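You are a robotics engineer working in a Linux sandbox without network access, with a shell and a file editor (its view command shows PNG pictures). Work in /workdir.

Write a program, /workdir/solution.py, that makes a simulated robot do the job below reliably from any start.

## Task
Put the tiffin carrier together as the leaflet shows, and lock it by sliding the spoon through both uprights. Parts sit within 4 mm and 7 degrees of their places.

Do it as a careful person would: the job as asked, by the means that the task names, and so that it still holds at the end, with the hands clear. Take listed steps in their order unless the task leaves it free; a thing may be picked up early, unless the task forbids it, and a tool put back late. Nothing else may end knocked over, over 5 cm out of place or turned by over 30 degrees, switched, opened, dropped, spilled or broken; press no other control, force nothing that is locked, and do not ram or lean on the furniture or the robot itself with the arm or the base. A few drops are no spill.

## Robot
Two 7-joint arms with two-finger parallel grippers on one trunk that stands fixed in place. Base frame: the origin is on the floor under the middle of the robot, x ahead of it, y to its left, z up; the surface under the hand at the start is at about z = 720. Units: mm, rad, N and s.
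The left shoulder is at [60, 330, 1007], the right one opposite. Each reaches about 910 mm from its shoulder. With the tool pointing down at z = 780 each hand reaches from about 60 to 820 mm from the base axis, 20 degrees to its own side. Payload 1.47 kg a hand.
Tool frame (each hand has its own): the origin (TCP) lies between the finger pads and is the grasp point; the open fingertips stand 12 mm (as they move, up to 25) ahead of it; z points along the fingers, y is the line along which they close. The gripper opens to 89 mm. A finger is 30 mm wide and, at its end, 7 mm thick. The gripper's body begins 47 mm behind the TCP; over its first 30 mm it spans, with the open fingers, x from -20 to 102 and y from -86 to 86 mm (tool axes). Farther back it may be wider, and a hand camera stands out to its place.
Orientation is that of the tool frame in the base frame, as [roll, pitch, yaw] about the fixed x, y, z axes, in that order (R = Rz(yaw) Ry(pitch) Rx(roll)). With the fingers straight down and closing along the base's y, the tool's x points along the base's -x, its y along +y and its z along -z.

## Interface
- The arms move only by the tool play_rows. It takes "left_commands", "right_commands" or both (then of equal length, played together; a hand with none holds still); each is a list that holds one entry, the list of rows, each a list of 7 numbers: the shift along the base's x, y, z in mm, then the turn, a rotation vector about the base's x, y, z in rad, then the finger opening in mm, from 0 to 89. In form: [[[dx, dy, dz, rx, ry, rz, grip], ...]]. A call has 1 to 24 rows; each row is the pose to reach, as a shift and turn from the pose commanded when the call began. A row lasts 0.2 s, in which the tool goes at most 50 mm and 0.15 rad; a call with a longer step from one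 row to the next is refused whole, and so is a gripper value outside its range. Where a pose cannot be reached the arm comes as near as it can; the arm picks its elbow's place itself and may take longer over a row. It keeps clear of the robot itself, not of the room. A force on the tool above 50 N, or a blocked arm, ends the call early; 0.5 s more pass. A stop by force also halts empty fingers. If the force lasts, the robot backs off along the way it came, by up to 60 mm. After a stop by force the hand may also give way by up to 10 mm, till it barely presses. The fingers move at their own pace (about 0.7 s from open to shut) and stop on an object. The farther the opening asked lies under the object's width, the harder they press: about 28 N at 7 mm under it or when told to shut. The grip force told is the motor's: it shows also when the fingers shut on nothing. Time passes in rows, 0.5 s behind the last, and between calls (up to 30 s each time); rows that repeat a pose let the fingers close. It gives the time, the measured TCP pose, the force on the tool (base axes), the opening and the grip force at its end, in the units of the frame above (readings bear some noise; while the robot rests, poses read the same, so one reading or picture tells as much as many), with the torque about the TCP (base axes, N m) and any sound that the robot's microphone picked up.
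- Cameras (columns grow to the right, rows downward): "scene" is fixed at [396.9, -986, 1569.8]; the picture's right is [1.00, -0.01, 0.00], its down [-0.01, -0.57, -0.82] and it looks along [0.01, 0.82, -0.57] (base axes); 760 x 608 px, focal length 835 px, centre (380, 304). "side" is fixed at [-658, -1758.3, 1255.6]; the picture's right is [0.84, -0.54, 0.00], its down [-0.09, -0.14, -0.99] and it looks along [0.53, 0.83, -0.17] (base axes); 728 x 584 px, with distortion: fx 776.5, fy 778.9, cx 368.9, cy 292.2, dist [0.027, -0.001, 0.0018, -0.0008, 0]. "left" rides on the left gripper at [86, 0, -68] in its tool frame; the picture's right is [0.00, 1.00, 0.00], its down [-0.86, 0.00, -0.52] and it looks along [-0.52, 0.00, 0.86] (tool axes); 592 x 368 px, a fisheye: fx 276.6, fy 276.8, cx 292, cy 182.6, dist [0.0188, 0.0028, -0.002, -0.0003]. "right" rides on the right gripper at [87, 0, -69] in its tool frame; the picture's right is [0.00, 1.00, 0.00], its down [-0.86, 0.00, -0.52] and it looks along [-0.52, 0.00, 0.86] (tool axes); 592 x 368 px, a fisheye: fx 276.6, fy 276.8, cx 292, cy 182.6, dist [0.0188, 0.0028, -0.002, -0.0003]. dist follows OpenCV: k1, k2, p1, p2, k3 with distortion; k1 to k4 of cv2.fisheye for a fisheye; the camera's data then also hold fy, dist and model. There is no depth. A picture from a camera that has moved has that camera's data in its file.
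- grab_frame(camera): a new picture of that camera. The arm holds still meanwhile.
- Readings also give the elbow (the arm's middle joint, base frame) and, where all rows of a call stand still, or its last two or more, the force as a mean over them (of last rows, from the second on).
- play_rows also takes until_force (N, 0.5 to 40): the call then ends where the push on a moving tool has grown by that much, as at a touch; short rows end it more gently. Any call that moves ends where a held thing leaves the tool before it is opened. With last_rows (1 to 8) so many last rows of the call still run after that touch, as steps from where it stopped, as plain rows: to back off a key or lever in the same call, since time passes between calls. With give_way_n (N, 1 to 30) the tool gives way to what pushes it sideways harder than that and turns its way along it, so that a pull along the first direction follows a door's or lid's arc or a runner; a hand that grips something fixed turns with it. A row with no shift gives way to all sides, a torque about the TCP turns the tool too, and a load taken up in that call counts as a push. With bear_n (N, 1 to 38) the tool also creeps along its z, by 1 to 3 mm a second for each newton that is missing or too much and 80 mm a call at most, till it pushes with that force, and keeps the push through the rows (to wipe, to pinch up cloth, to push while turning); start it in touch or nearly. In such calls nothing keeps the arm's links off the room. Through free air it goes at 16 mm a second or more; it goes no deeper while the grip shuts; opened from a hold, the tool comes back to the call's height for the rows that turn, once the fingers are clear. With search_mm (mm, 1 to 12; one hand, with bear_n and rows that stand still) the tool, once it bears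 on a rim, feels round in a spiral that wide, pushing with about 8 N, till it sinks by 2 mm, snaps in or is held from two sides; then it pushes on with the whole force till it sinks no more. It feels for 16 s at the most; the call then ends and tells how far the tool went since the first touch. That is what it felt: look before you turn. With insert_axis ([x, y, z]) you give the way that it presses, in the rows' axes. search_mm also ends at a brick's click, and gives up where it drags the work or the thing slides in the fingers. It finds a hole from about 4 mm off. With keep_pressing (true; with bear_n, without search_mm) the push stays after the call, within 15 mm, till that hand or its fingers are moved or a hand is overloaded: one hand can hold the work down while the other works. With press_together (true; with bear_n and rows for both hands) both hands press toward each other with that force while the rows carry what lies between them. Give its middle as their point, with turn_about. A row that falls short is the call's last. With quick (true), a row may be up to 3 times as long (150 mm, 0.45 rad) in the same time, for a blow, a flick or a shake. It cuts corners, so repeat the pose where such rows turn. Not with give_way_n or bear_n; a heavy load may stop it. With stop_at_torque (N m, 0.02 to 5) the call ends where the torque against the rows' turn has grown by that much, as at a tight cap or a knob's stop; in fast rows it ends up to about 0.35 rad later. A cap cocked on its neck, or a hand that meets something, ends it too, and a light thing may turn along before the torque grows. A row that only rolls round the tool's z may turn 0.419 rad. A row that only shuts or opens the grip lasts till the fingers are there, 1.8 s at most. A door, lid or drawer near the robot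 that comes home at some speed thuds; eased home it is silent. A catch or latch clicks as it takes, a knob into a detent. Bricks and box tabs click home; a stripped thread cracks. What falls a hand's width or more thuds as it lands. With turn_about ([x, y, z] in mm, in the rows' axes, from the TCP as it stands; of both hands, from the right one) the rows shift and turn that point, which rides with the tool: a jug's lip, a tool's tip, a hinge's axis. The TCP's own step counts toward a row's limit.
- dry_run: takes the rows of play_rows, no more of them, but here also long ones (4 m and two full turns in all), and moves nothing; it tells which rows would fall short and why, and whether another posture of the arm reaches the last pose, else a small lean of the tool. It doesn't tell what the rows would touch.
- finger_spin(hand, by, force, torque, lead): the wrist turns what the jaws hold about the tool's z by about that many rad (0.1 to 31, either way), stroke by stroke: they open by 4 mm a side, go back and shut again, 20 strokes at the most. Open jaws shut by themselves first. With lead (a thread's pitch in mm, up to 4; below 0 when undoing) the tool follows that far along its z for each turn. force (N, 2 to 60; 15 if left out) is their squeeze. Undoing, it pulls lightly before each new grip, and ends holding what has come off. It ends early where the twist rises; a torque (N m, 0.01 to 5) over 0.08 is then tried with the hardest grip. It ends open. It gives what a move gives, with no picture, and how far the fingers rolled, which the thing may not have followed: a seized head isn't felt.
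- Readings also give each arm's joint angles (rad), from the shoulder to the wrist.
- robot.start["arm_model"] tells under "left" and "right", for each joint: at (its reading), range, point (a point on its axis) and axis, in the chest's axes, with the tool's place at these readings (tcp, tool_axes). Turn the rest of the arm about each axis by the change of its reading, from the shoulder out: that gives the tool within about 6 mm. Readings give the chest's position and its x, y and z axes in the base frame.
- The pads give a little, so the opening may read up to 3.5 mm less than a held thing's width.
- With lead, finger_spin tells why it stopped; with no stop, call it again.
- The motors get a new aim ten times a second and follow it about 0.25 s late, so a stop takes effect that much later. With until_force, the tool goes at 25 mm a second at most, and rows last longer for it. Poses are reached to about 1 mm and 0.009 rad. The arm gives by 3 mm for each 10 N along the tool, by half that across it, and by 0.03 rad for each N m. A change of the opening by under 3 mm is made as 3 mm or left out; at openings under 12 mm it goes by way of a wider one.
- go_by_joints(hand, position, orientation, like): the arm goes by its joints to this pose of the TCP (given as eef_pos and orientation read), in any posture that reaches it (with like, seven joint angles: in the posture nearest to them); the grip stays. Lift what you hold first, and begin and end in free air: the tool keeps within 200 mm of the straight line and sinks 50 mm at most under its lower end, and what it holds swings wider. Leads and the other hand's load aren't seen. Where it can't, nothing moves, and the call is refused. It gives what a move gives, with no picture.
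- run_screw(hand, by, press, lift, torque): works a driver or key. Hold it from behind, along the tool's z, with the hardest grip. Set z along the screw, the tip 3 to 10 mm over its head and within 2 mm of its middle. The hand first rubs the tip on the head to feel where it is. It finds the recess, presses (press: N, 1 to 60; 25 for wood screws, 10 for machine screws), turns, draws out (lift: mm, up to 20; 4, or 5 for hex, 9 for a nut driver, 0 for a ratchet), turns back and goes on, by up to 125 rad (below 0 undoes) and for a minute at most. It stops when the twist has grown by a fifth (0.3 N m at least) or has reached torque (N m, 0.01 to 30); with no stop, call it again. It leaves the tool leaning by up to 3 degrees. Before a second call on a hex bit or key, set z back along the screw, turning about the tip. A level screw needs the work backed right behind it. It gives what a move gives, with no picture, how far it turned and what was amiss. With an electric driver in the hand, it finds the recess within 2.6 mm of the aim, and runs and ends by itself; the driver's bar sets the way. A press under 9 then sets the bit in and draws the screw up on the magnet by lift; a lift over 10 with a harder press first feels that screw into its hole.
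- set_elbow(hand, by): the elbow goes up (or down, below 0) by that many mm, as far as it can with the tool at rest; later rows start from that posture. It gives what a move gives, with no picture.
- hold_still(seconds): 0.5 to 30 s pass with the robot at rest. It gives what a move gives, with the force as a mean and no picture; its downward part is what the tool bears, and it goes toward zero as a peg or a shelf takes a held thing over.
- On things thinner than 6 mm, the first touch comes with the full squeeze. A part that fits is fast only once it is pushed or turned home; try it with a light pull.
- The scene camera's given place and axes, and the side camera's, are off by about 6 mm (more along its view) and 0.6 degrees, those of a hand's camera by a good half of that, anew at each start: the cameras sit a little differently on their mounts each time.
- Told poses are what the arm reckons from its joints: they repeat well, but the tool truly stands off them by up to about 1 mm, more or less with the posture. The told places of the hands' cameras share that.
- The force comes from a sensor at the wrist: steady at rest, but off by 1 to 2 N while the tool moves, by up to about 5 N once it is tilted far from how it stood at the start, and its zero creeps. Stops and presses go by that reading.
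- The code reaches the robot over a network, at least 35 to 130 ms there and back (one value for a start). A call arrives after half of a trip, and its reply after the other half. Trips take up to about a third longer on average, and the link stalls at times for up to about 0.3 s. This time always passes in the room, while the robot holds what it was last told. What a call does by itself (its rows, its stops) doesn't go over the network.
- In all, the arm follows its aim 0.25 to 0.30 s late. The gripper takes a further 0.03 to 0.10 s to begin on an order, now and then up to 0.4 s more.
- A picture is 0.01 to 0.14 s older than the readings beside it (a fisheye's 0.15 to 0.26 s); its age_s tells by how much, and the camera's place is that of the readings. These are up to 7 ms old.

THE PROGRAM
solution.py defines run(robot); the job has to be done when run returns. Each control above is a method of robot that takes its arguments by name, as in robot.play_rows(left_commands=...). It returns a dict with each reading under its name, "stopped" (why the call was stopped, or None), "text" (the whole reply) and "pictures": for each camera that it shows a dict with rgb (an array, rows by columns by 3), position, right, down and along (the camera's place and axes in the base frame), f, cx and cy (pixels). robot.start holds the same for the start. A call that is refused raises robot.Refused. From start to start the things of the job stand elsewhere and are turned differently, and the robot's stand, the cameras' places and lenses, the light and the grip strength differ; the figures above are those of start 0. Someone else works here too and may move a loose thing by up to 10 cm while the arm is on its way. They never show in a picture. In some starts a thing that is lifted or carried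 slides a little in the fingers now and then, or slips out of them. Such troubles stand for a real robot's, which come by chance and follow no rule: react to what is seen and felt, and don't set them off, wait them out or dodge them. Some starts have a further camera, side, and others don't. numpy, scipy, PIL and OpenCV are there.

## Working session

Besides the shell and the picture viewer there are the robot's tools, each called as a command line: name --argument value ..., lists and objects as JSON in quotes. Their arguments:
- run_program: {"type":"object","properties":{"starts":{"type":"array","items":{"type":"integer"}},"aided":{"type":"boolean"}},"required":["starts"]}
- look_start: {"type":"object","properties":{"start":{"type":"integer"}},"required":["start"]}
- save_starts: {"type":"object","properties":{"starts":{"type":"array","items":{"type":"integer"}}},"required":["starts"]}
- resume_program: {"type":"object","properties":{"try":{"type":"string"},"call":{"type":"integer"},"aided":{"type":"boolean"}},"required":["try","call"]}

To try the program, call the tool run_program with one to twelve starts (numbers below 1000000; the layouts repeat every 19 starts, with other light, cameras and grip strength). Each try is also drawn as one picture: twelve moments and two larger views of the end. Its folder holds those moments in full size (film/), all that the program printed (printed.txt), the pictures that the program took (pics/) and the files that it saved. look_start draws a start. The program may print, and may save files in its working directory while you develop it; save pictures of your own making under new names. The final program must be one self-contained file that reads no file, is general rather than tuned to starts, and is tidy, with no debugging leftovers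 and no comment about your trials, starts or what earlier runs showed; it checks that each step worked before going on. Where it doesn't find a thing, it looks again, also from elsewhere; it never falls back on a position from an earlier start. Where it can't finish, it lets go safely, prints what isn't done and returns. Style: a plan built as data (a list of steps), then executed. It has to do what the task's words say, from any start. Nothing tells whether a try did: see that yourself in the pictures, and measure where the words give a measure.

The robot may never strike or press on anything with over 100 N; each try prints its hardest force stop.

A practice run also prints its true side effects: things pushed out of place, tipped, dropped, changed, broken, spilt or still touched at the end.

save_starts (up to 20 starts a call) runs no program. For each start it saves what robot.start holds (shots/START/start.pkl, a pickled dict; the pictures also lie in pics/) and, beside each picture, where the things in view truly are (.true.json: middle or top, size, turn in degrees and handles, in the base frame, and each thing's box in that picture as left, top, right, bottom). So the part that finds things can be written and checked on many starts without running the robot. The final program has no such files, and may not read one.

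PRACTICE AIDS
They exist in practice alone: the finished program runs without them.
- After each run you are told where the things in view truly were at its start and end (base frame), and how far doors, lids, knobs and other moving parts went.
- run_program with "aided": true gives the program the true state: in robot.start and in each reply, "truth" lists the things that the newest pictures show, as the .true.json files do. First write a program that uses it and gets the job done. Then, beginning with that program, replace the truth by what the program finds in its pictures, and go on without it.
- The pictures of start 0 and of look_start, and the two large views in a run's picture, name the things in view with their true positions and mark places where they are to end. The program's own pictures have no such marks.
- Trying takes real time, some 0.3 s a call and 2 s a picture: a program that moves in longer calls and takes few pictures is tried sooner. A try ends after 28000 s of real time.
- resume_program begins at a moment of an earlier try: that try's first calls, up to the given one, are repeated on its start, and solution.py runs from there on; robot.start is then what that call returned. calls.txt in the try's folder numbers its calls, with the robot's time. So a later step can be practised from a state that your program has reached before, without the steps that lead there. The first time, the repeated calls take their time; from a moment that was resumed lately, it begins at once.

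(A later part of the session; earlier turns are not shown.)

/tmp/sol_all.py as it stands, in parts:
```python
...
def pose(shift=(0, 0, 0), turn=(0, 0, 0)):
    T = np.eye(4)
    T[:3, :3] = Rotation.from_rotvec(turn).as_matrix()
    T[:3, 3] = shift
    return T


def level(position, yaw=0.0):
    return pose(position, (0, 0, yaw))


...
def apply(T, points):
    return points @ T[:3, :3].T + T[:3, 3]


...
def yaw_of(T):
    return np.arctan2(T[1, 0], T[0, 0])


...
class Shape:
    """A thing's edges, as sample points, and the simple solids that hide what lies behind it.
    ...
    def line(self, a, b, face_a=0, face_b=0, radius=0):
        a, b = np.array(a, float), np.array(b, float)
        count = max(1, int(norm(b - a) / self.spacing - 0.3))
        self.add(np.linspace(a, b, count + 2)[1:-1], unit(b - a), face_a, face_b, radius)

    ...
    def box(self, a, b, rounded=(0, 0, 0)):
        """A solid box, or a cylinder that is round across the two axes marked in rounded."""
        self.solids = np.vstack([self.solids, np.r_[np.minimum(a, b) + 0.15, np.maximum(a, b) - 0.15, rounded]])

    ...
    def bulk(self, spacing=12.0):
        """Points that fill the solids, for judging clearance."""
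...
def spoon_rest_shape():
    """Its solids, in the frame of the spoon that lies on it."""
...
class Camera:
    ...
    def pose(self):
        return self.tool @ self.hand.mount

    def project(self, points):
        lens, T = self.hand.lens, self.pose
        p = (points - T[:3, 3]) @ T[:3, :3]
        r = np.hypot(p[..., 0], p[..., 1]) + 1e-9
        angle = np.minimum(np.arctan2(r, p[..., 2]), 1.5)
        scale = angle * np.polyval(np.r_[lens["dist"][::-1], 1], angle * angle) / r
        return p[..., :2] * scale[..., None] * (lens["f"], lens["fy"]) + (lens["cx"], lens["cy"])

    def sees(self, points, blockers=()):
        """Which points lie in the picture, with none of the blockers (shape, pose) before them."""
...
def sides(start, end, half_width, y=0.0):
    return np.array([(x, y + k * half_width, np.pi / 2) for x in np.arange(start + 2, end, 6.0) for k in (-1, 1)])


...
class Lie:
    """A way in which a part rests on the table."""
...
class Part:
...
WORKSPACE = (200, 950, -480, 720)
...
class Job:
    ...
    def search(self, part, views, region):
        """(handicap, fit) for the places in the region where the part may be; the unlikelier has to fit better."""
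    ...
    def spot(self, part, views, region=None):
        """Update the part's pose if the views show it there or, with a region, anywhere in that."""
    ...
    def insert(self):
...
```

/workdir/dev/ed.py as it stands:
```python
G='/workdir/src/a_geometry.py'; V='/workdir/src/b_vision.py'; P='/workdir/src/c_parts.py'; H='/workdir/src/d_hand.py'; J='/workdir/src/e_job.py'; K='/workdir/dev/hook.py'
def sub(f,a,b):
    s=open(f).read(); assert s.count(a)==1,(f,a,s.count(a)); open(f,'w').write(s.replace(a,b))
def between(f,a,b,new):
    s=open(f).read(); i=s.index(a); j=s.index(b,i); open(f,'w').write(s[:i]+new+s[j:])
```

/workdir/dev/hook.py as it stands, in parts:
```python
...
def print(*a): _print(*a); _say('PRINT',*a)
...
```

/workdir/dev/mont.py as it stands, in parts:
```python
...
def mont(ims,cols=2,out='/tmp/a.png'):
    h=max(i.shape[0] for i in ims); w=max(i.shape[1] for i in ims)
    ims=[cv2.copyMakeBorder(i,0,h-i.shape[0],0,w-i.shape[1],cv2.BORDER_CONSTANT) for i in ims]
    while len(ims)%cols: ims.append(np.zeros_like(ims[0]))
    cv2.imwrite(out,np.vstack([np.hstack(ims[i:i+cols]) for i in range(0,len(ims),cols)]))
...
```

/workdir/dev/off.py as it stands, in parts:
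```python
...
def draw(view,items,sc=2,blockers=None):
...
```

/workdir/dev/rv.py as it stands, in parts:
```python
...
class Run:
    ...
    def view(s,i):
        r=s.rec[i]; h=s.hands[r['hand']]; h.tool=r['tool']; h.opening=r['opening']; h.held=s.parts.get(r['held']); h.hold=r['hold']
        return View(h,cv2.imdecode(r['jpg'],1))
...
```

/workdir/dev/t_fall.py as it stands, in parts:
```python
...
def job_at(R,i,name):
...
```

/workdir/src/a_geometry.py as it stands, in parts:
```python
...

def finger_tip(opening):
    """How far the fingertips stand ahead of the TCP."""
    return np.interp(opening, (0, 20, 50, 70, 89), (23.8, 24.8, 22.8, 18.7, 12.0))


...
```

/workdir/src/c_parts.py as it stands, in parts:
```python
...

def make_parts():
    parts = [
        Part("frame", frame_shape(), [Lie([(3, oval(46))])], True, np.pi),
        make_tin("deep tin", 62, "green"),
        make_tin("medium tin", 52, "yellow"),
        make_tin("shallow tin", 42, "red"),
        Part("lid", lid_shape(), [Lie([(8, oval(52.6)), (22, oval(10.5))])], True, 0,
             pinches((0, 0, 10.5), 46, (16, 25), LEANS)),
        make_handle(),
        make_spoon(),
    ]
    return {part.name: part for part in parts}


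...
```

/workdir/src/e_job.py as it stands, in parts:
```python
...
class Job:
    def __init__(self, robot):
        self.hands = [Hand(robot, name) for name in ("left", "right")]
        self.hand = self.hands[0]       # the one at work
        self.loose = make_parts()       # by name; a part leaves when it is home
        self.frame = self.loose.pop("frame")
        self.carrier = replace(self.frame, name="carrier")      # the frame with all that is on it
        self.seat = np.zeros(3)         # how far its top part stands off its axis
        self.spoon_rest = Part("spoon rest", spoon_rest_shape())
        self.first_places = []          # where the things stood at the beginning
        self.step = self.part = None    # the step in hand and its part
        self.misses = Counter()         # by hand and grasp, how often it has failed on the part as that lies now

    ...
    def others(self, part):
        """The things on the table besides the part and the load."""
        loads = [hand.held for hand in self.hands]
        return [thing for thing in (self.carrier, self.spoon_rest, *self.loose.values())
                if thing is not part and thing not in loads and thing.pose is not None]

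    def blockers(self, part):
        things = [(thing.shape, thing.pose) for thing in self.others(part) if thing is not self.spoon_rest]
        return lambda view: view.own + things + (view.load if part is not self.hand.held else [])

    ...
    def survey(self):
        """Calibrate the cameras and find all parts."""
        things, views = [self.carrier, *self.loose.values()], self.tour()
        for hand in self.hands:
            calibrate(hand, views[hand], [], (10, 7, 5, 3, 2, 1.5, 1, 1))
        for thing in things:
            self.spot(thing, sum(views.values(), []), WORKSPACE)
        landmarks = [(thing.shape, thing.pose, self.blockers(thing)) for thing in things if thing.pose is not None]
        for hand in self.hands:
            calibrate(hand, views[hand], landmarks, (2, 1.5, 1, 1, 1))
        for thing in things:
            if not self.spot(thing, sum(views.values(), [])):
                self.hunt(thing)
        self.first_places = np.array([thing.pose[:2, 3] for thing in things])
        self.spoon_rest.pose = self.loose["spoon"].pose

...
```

View /tmp/a.png

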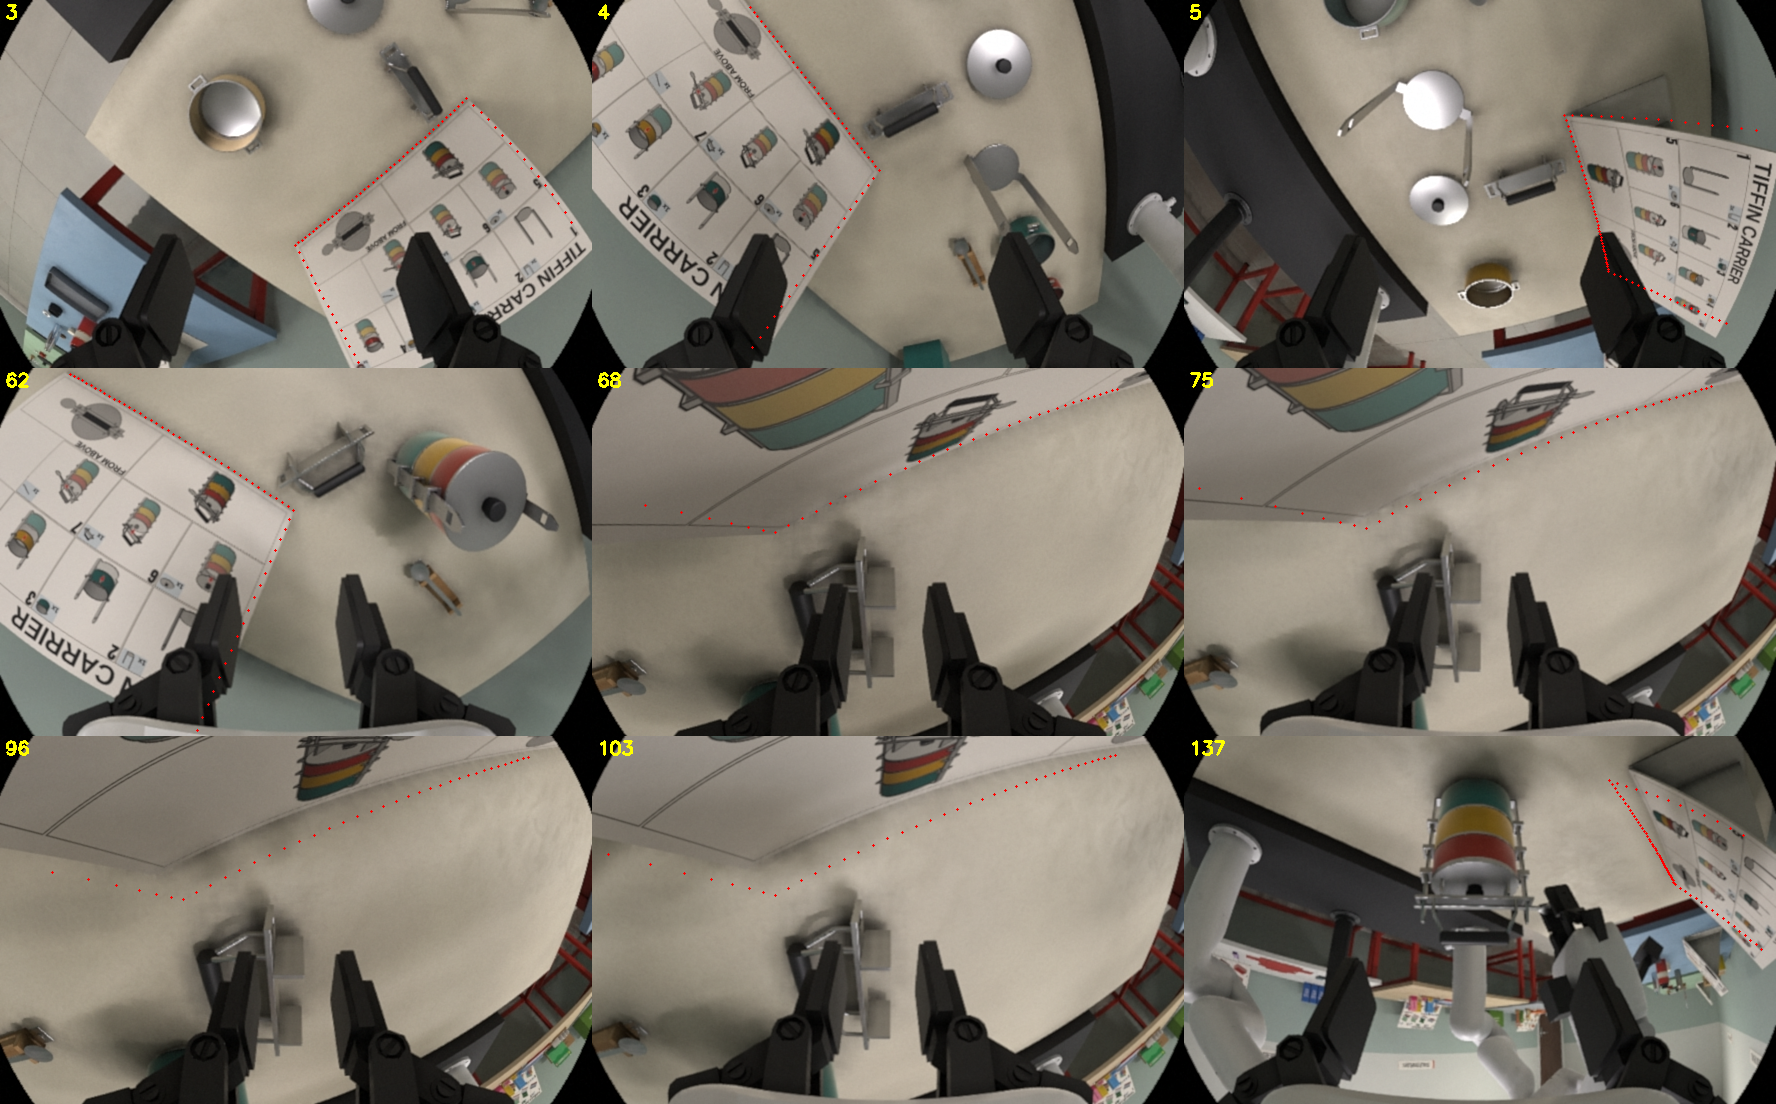

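```bash
cd /workdir; cat > /tmp/t1.py <<'E'
import sys; sys.path.insert(0,'/workdir/dev')
from t_fall import *
R=Run('014_start111'); ims=[]
t=[t for r in R.rec for t in r['truth'] if t['name']=='leaflet'][0]
T=level((*t['centre'][:2],720),np.radians(t['yaw']))@pose((0,-96,0))
a=np.radians(62)
for i in (3,4,5,62):
    v=R.view(i); u,s=np.meshgrid(np.arange(-230,230,.5),np.arange(320,-20,-.5))
    P=apply(T,np.stack([u,np.cos(a)*s,np.sin(a)*s+2],-1)); im=cv2.remap(v.rgb[:,:,::-1].copy(),v.project(P).astype(np.float32),None,cv2.INTER_CUBIC)
    for x in (-210,-100,0,100,210): im[::6,int((x+230)*2)]=(0,0,255)
    for x in range(0,320,50): im[int((320-x)*2)-1,::6]=(0,0,255)
    ims.append(lab(im,i))
mont(ims,2)
E
python /tmp/t1.py
```

```text
(no output)
```

View /tmp/a.png

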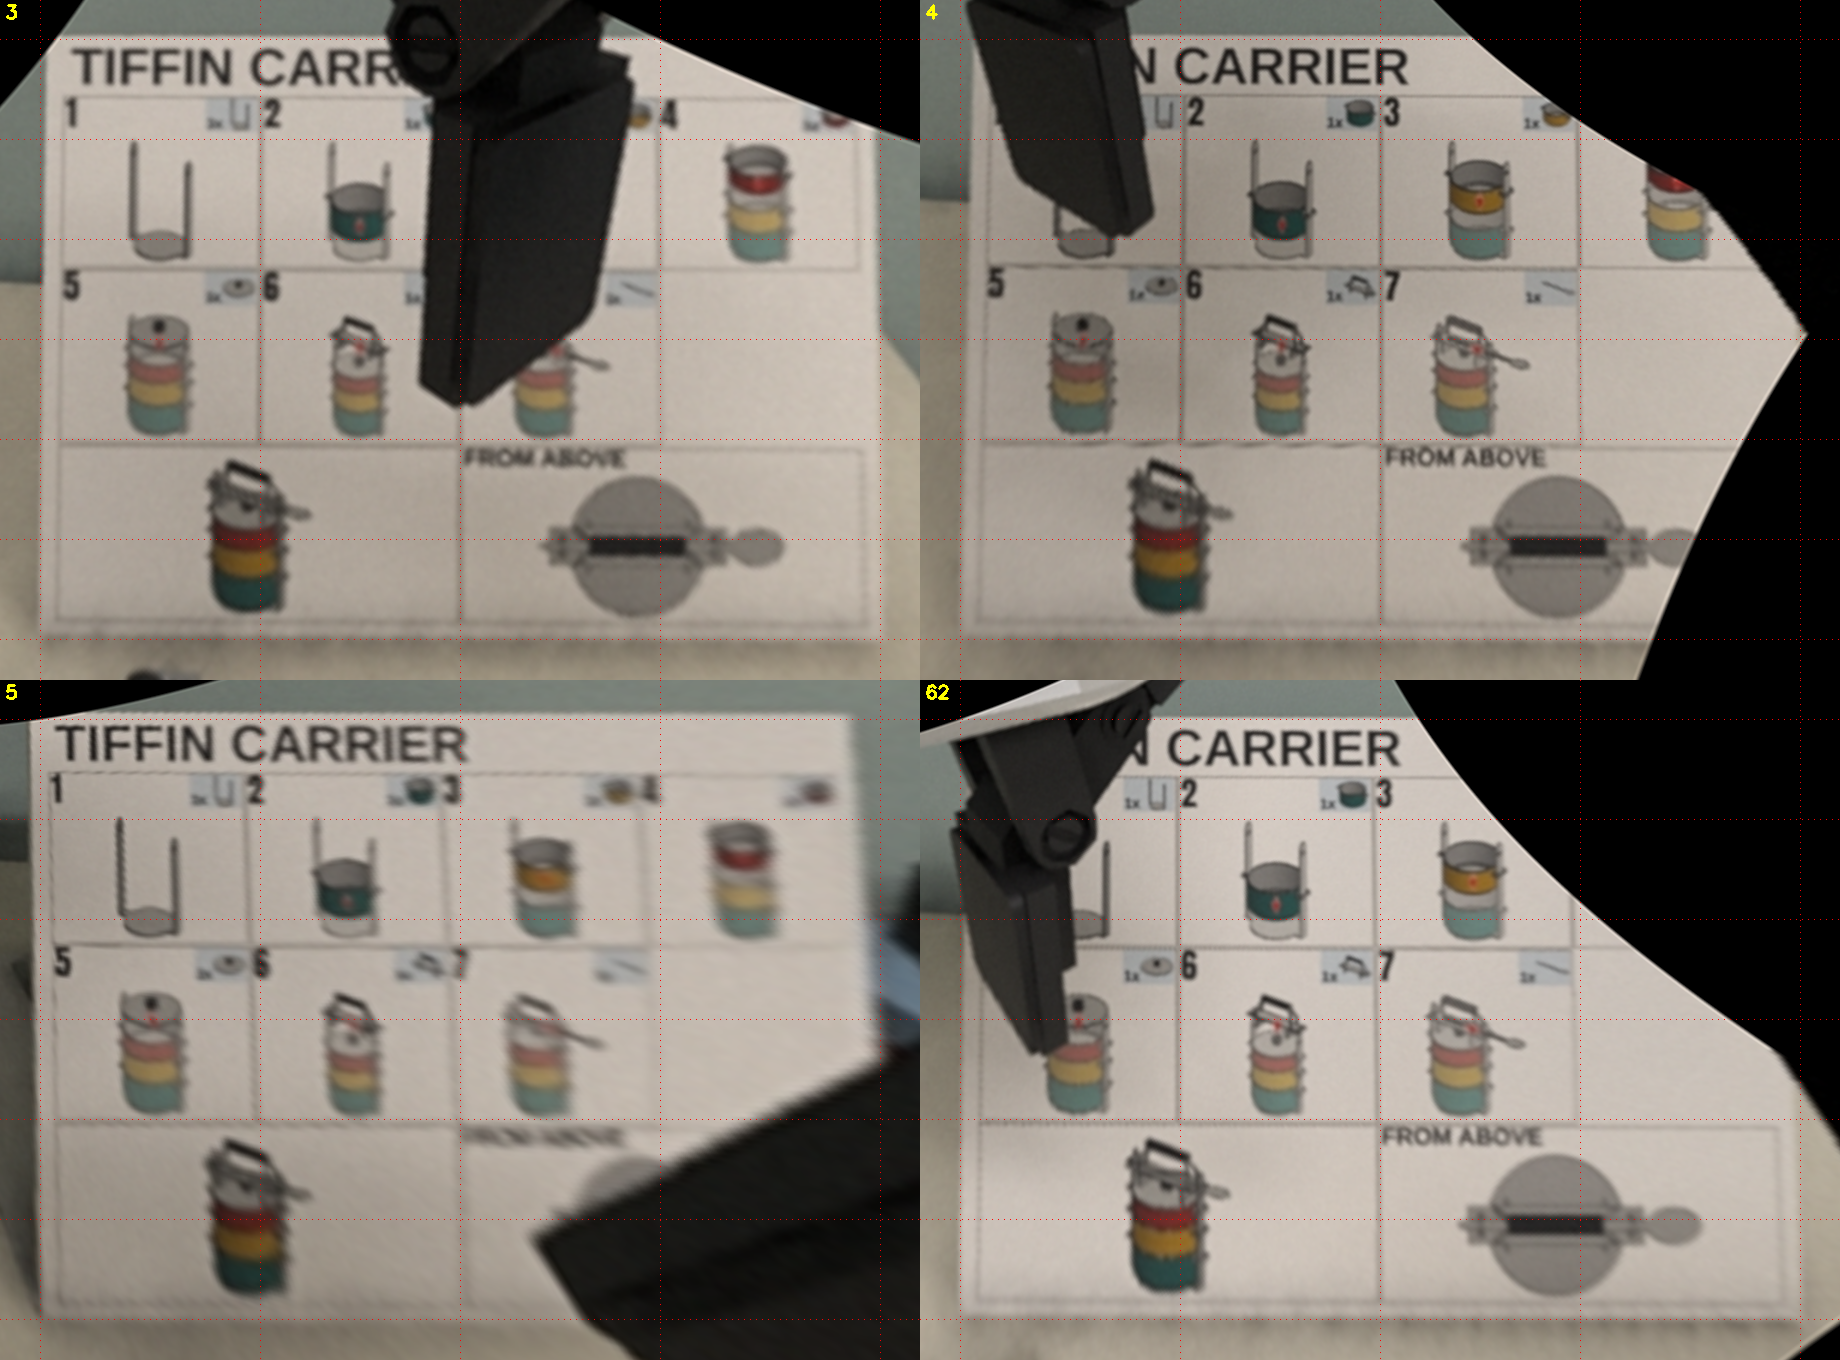

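```bash
cd /workdir; PYTHONPATH=dev:$PYTHONPATH python - <<'E'
from ed import *
sub(G,'''def finger_tip(opening):''','''def on_leaflet(x, up):
    """A point of the leaflet's board, from the middle of its lower edge; y runs to the back."""
    return np.array([x, 0.485 * up, 2 + 0.875 * up])


def leaflet_shape():
    s = Shape(8.0)
    for s.group, half_width, rows, columns in ((0, 210, (2, 302), (-210, 210)), (1, 202, (97, 185, 271), (-202, -101, 0, 101))):
        for up in rows:
            s.line(on_leaflet(-half_width, up), on_leaflet(half_width, up), radius=0.01)
        for x in columns:
            s.line(on_leaflet(x, rows[0]), on_leaflet(x, rows[-1]), radius=0.01)
    for up in range(2, 303, 15):
        s.box(on_leaflet(-210, up) + (0, 1, -2), on_leaflet(210, up) + (0, 3, 0))
    return s


def finger_tip(opening):''')
sub(P,'''def make_parts():''','''def make_leaflet():
    lines = [(on_leaflet(start, up), end) for start, end, up in ((-202, 202, 97), (-202, 202, 185), (64, 113, 41), (64, 113, 51))]
    return Part("leaflet", leaflet_shape(), [Lie([(z, sides(start, end, 0, y)[::2]) for (start, y, z), end in lines])])


def make_parts():''')
sub(J,'''        self.spoon_rest = Part("spoon rest", spoon_rest_shape())
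''','''        self.spoon_rest, self.leaflet = Part("spoon rest", spoon_rest_shape()), make_leaflet()
''')
sub(J,'''(self.carrier, self.spoon_rest, *self.loose.values())''','''(self.carrier, self.spoon_rest, self.leaflet, *self.loose.values())''')
sub(J,'''if thing is not self.spoon_rest]''','''if thing not in (self.spoon_rest, self.leaflet)]''')
sub(J,'''        self.first_places = np.array(''','''        self.spot(self.leaflet, sum(views.values(), []), WORKSPACE)
        self.first_places = np.array(''')
E
cat > dev/t_leaf.py <<'E'
import sys; sys.path.insert(0,'/workdir/dev')
from t_fall import *
ims=[]
for d in sys.argv[1:]:
    R=Run(d); job=job_at(R,7,'deep tin'); job.part=None; views=[R.view(i) for i in range(6)]
    t=[t for r in R.rec for t in r['truth'] or [] if t['name']=='leaflet']
    t0=time.process_time(); fits=job.search(job.leaflet,views,WORKSPACE); ok=job.spot(job.leaflet,views,WORKSPACE)
    T=fits[0][1].pose if fits else np.eye(4)
    print(d,ok,[('%.2f'%f.merit,f.confirmed/(f.shown+3),f.shown) for _,f in fits],apply(T,np.array([0,96,0]))[:2],'%.0f'%np.degrees(yaw_of(T)),t and (t[0]['centre'],t[0]['yaw']),'%.0fs'%((time.process_time()-t0)/2),flush=True)
    v=max(views,key=lambda v:v.sees(apply(T,job.leaflet.bulk[::9])).sum()); ims.append(lab(draw(v,[(job.leaflet.shape,T)],1,lambda v:v.own),d))
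mont(ims,3)
E
python dev/t_leaf.py $(ls runs | grep ^014)
```

```text
014_start100 True [('0.64', array([0.67, 0.6 ]), array([150.11, 225.51]))] [ 741.98 -128.36] -91 ([741.0, -127.0, 853.0], -91.0) 12s
014_start101 False [('0.36', array([0.3 , 0.41]), array([ 68.66, 105.  ]))] [212.01 495.41] -180 ([938.0, -197.0, 853.0], -98.0) 13s
014_start102 False [] [ 0. 96.] 0 ([763.0, -27.0, 853.0], -89.0) 13s
014_start103 True [('0.43', array([0.42, 0.4 ]), array([ 77.93, 105.65]))] [ 448.53 -377.42] -0 ([756.0, 18.0, 853.0], -84.0) 13s
014_start104 False [('0.32', array([0.4 , 0.26]), array([189.65, 250.97]))] [378.62 128.56] -90 ([857.0, -99.0, 853.0], -97.0) 13s
014_start105 False [('0.29', array([0.3 , 0.27]), array([188.59, 285.28]))] [379.14 193.66] -89 ([811.0, -75.0, 853.0], -81.0) 12s
014_start106 True [('0.40', array([0.38, 0.41]), array([194.23, 290.56]))] [378.62 140.64] -90 ([840.0, -74.0, 853.0], -92.0) 12s
014_start107 True [('0.66', array([0.63, 0.68]), array([133.95, 248.26]))] [ 716.43 -272.32] -84 ([715.0, -271.0, 853.0], -84.0) 13s
014_start108 False [('0.16', array([0.26, 0.07]), array([101.26,  30.28]))] [329.26 107.67] -89 ([806.0, -129.0, 853.0], -98.0) 13s
014_start109 False [('0.19', array([0.3 , 0.06]), array([109.84,  13.06]))] [331.32 -11.79] -90 ([805.0, -141.0, 853.0], -94.0) 13s
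014_start110 True [('0.71', array([0.79, 0.63]), array([146.52, 258.59]))] [ 741.37 -164.92] -83 ([741.0, -165.0, 853.0], -83.0) 11s
014_start111 True [('0.69', array([0.76, 0.62]), array([129.27, 236.96]))] [ 708.27 -285.98] -86 ([708.0, -286.0, 853.0], -85.0) 11s
```

View /tmp/a.png

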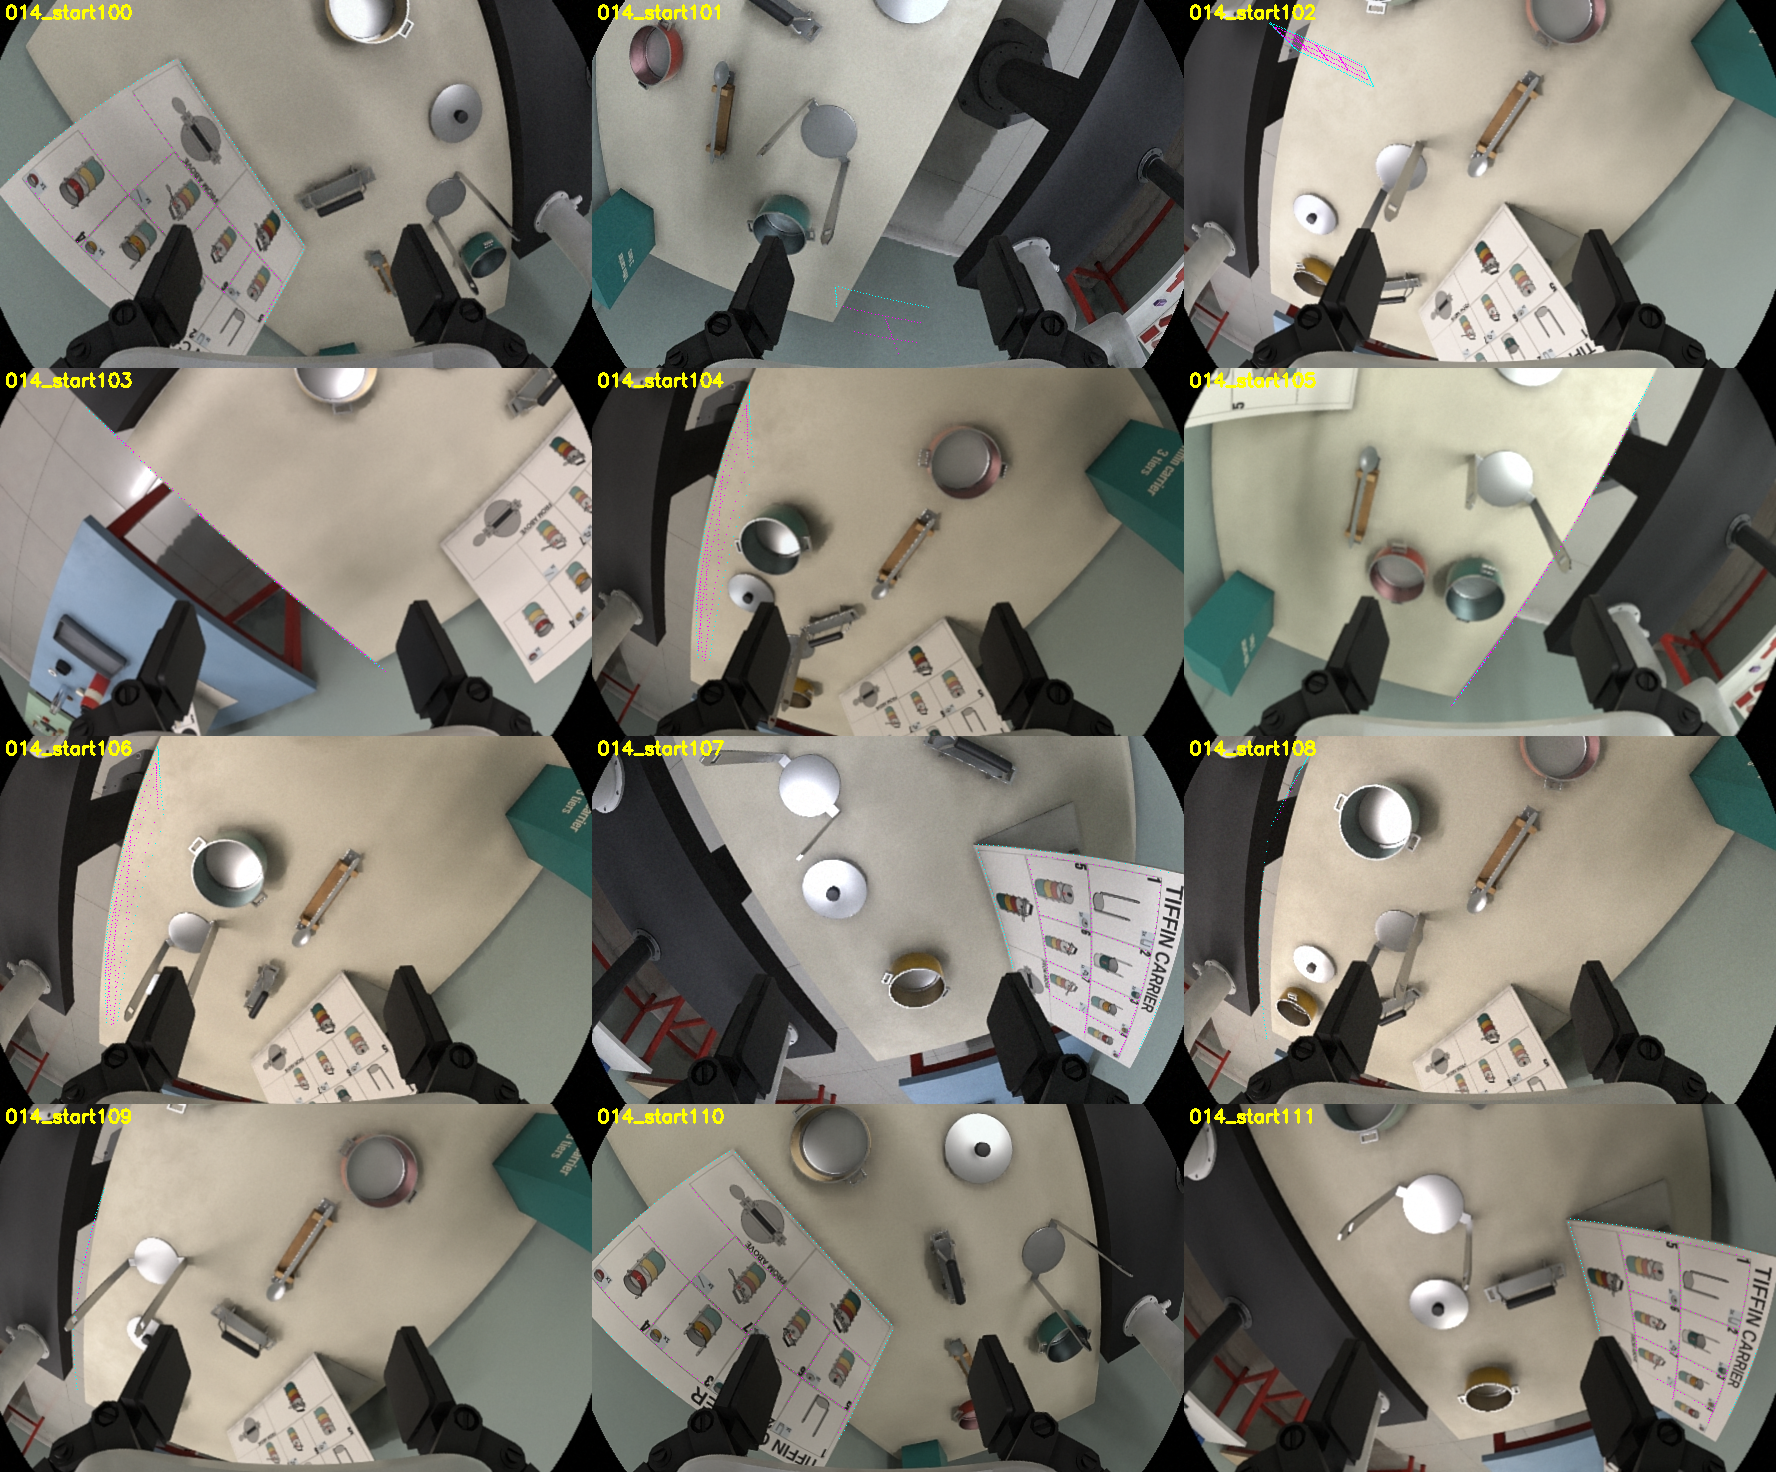

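```bash
cd /workdir && wc -l src/*.py dev/*.py
```

```text
   424 src/a_geometry.py
   259 src/b_vision.py
   172 src/c_parts.py
   179 src/d_hand.py
   608 src/e_job.py
    88 dev/ba.py
    63 dev/base.py
    21 dev/cam.py
    13 dev/crop.py
    44 dev/drop.py
     5 dev/ed.py
   114 dev/hook.py
    12 dev/mont.py
    32 dev/off.py
    46 dev/phys.py
     9 dev/resume.py
    23 dev/rv.py
    19 dev/t_cal.py
    25 dev/t_fall.py
    26 dev/t_handle.py
    42 dev/t_handle2.py
    27 dev/t_hold.py
    11 dev/t_leaf.py
    21 dev/t_meet.py
    26 dev/t_peaks.py
    23 dev/t_plan.py
    21 dev/t_search.py
    32 dev/t_two.py
    28 dev/t_watch.py
   121 dev/vis.py
  2534 total
```

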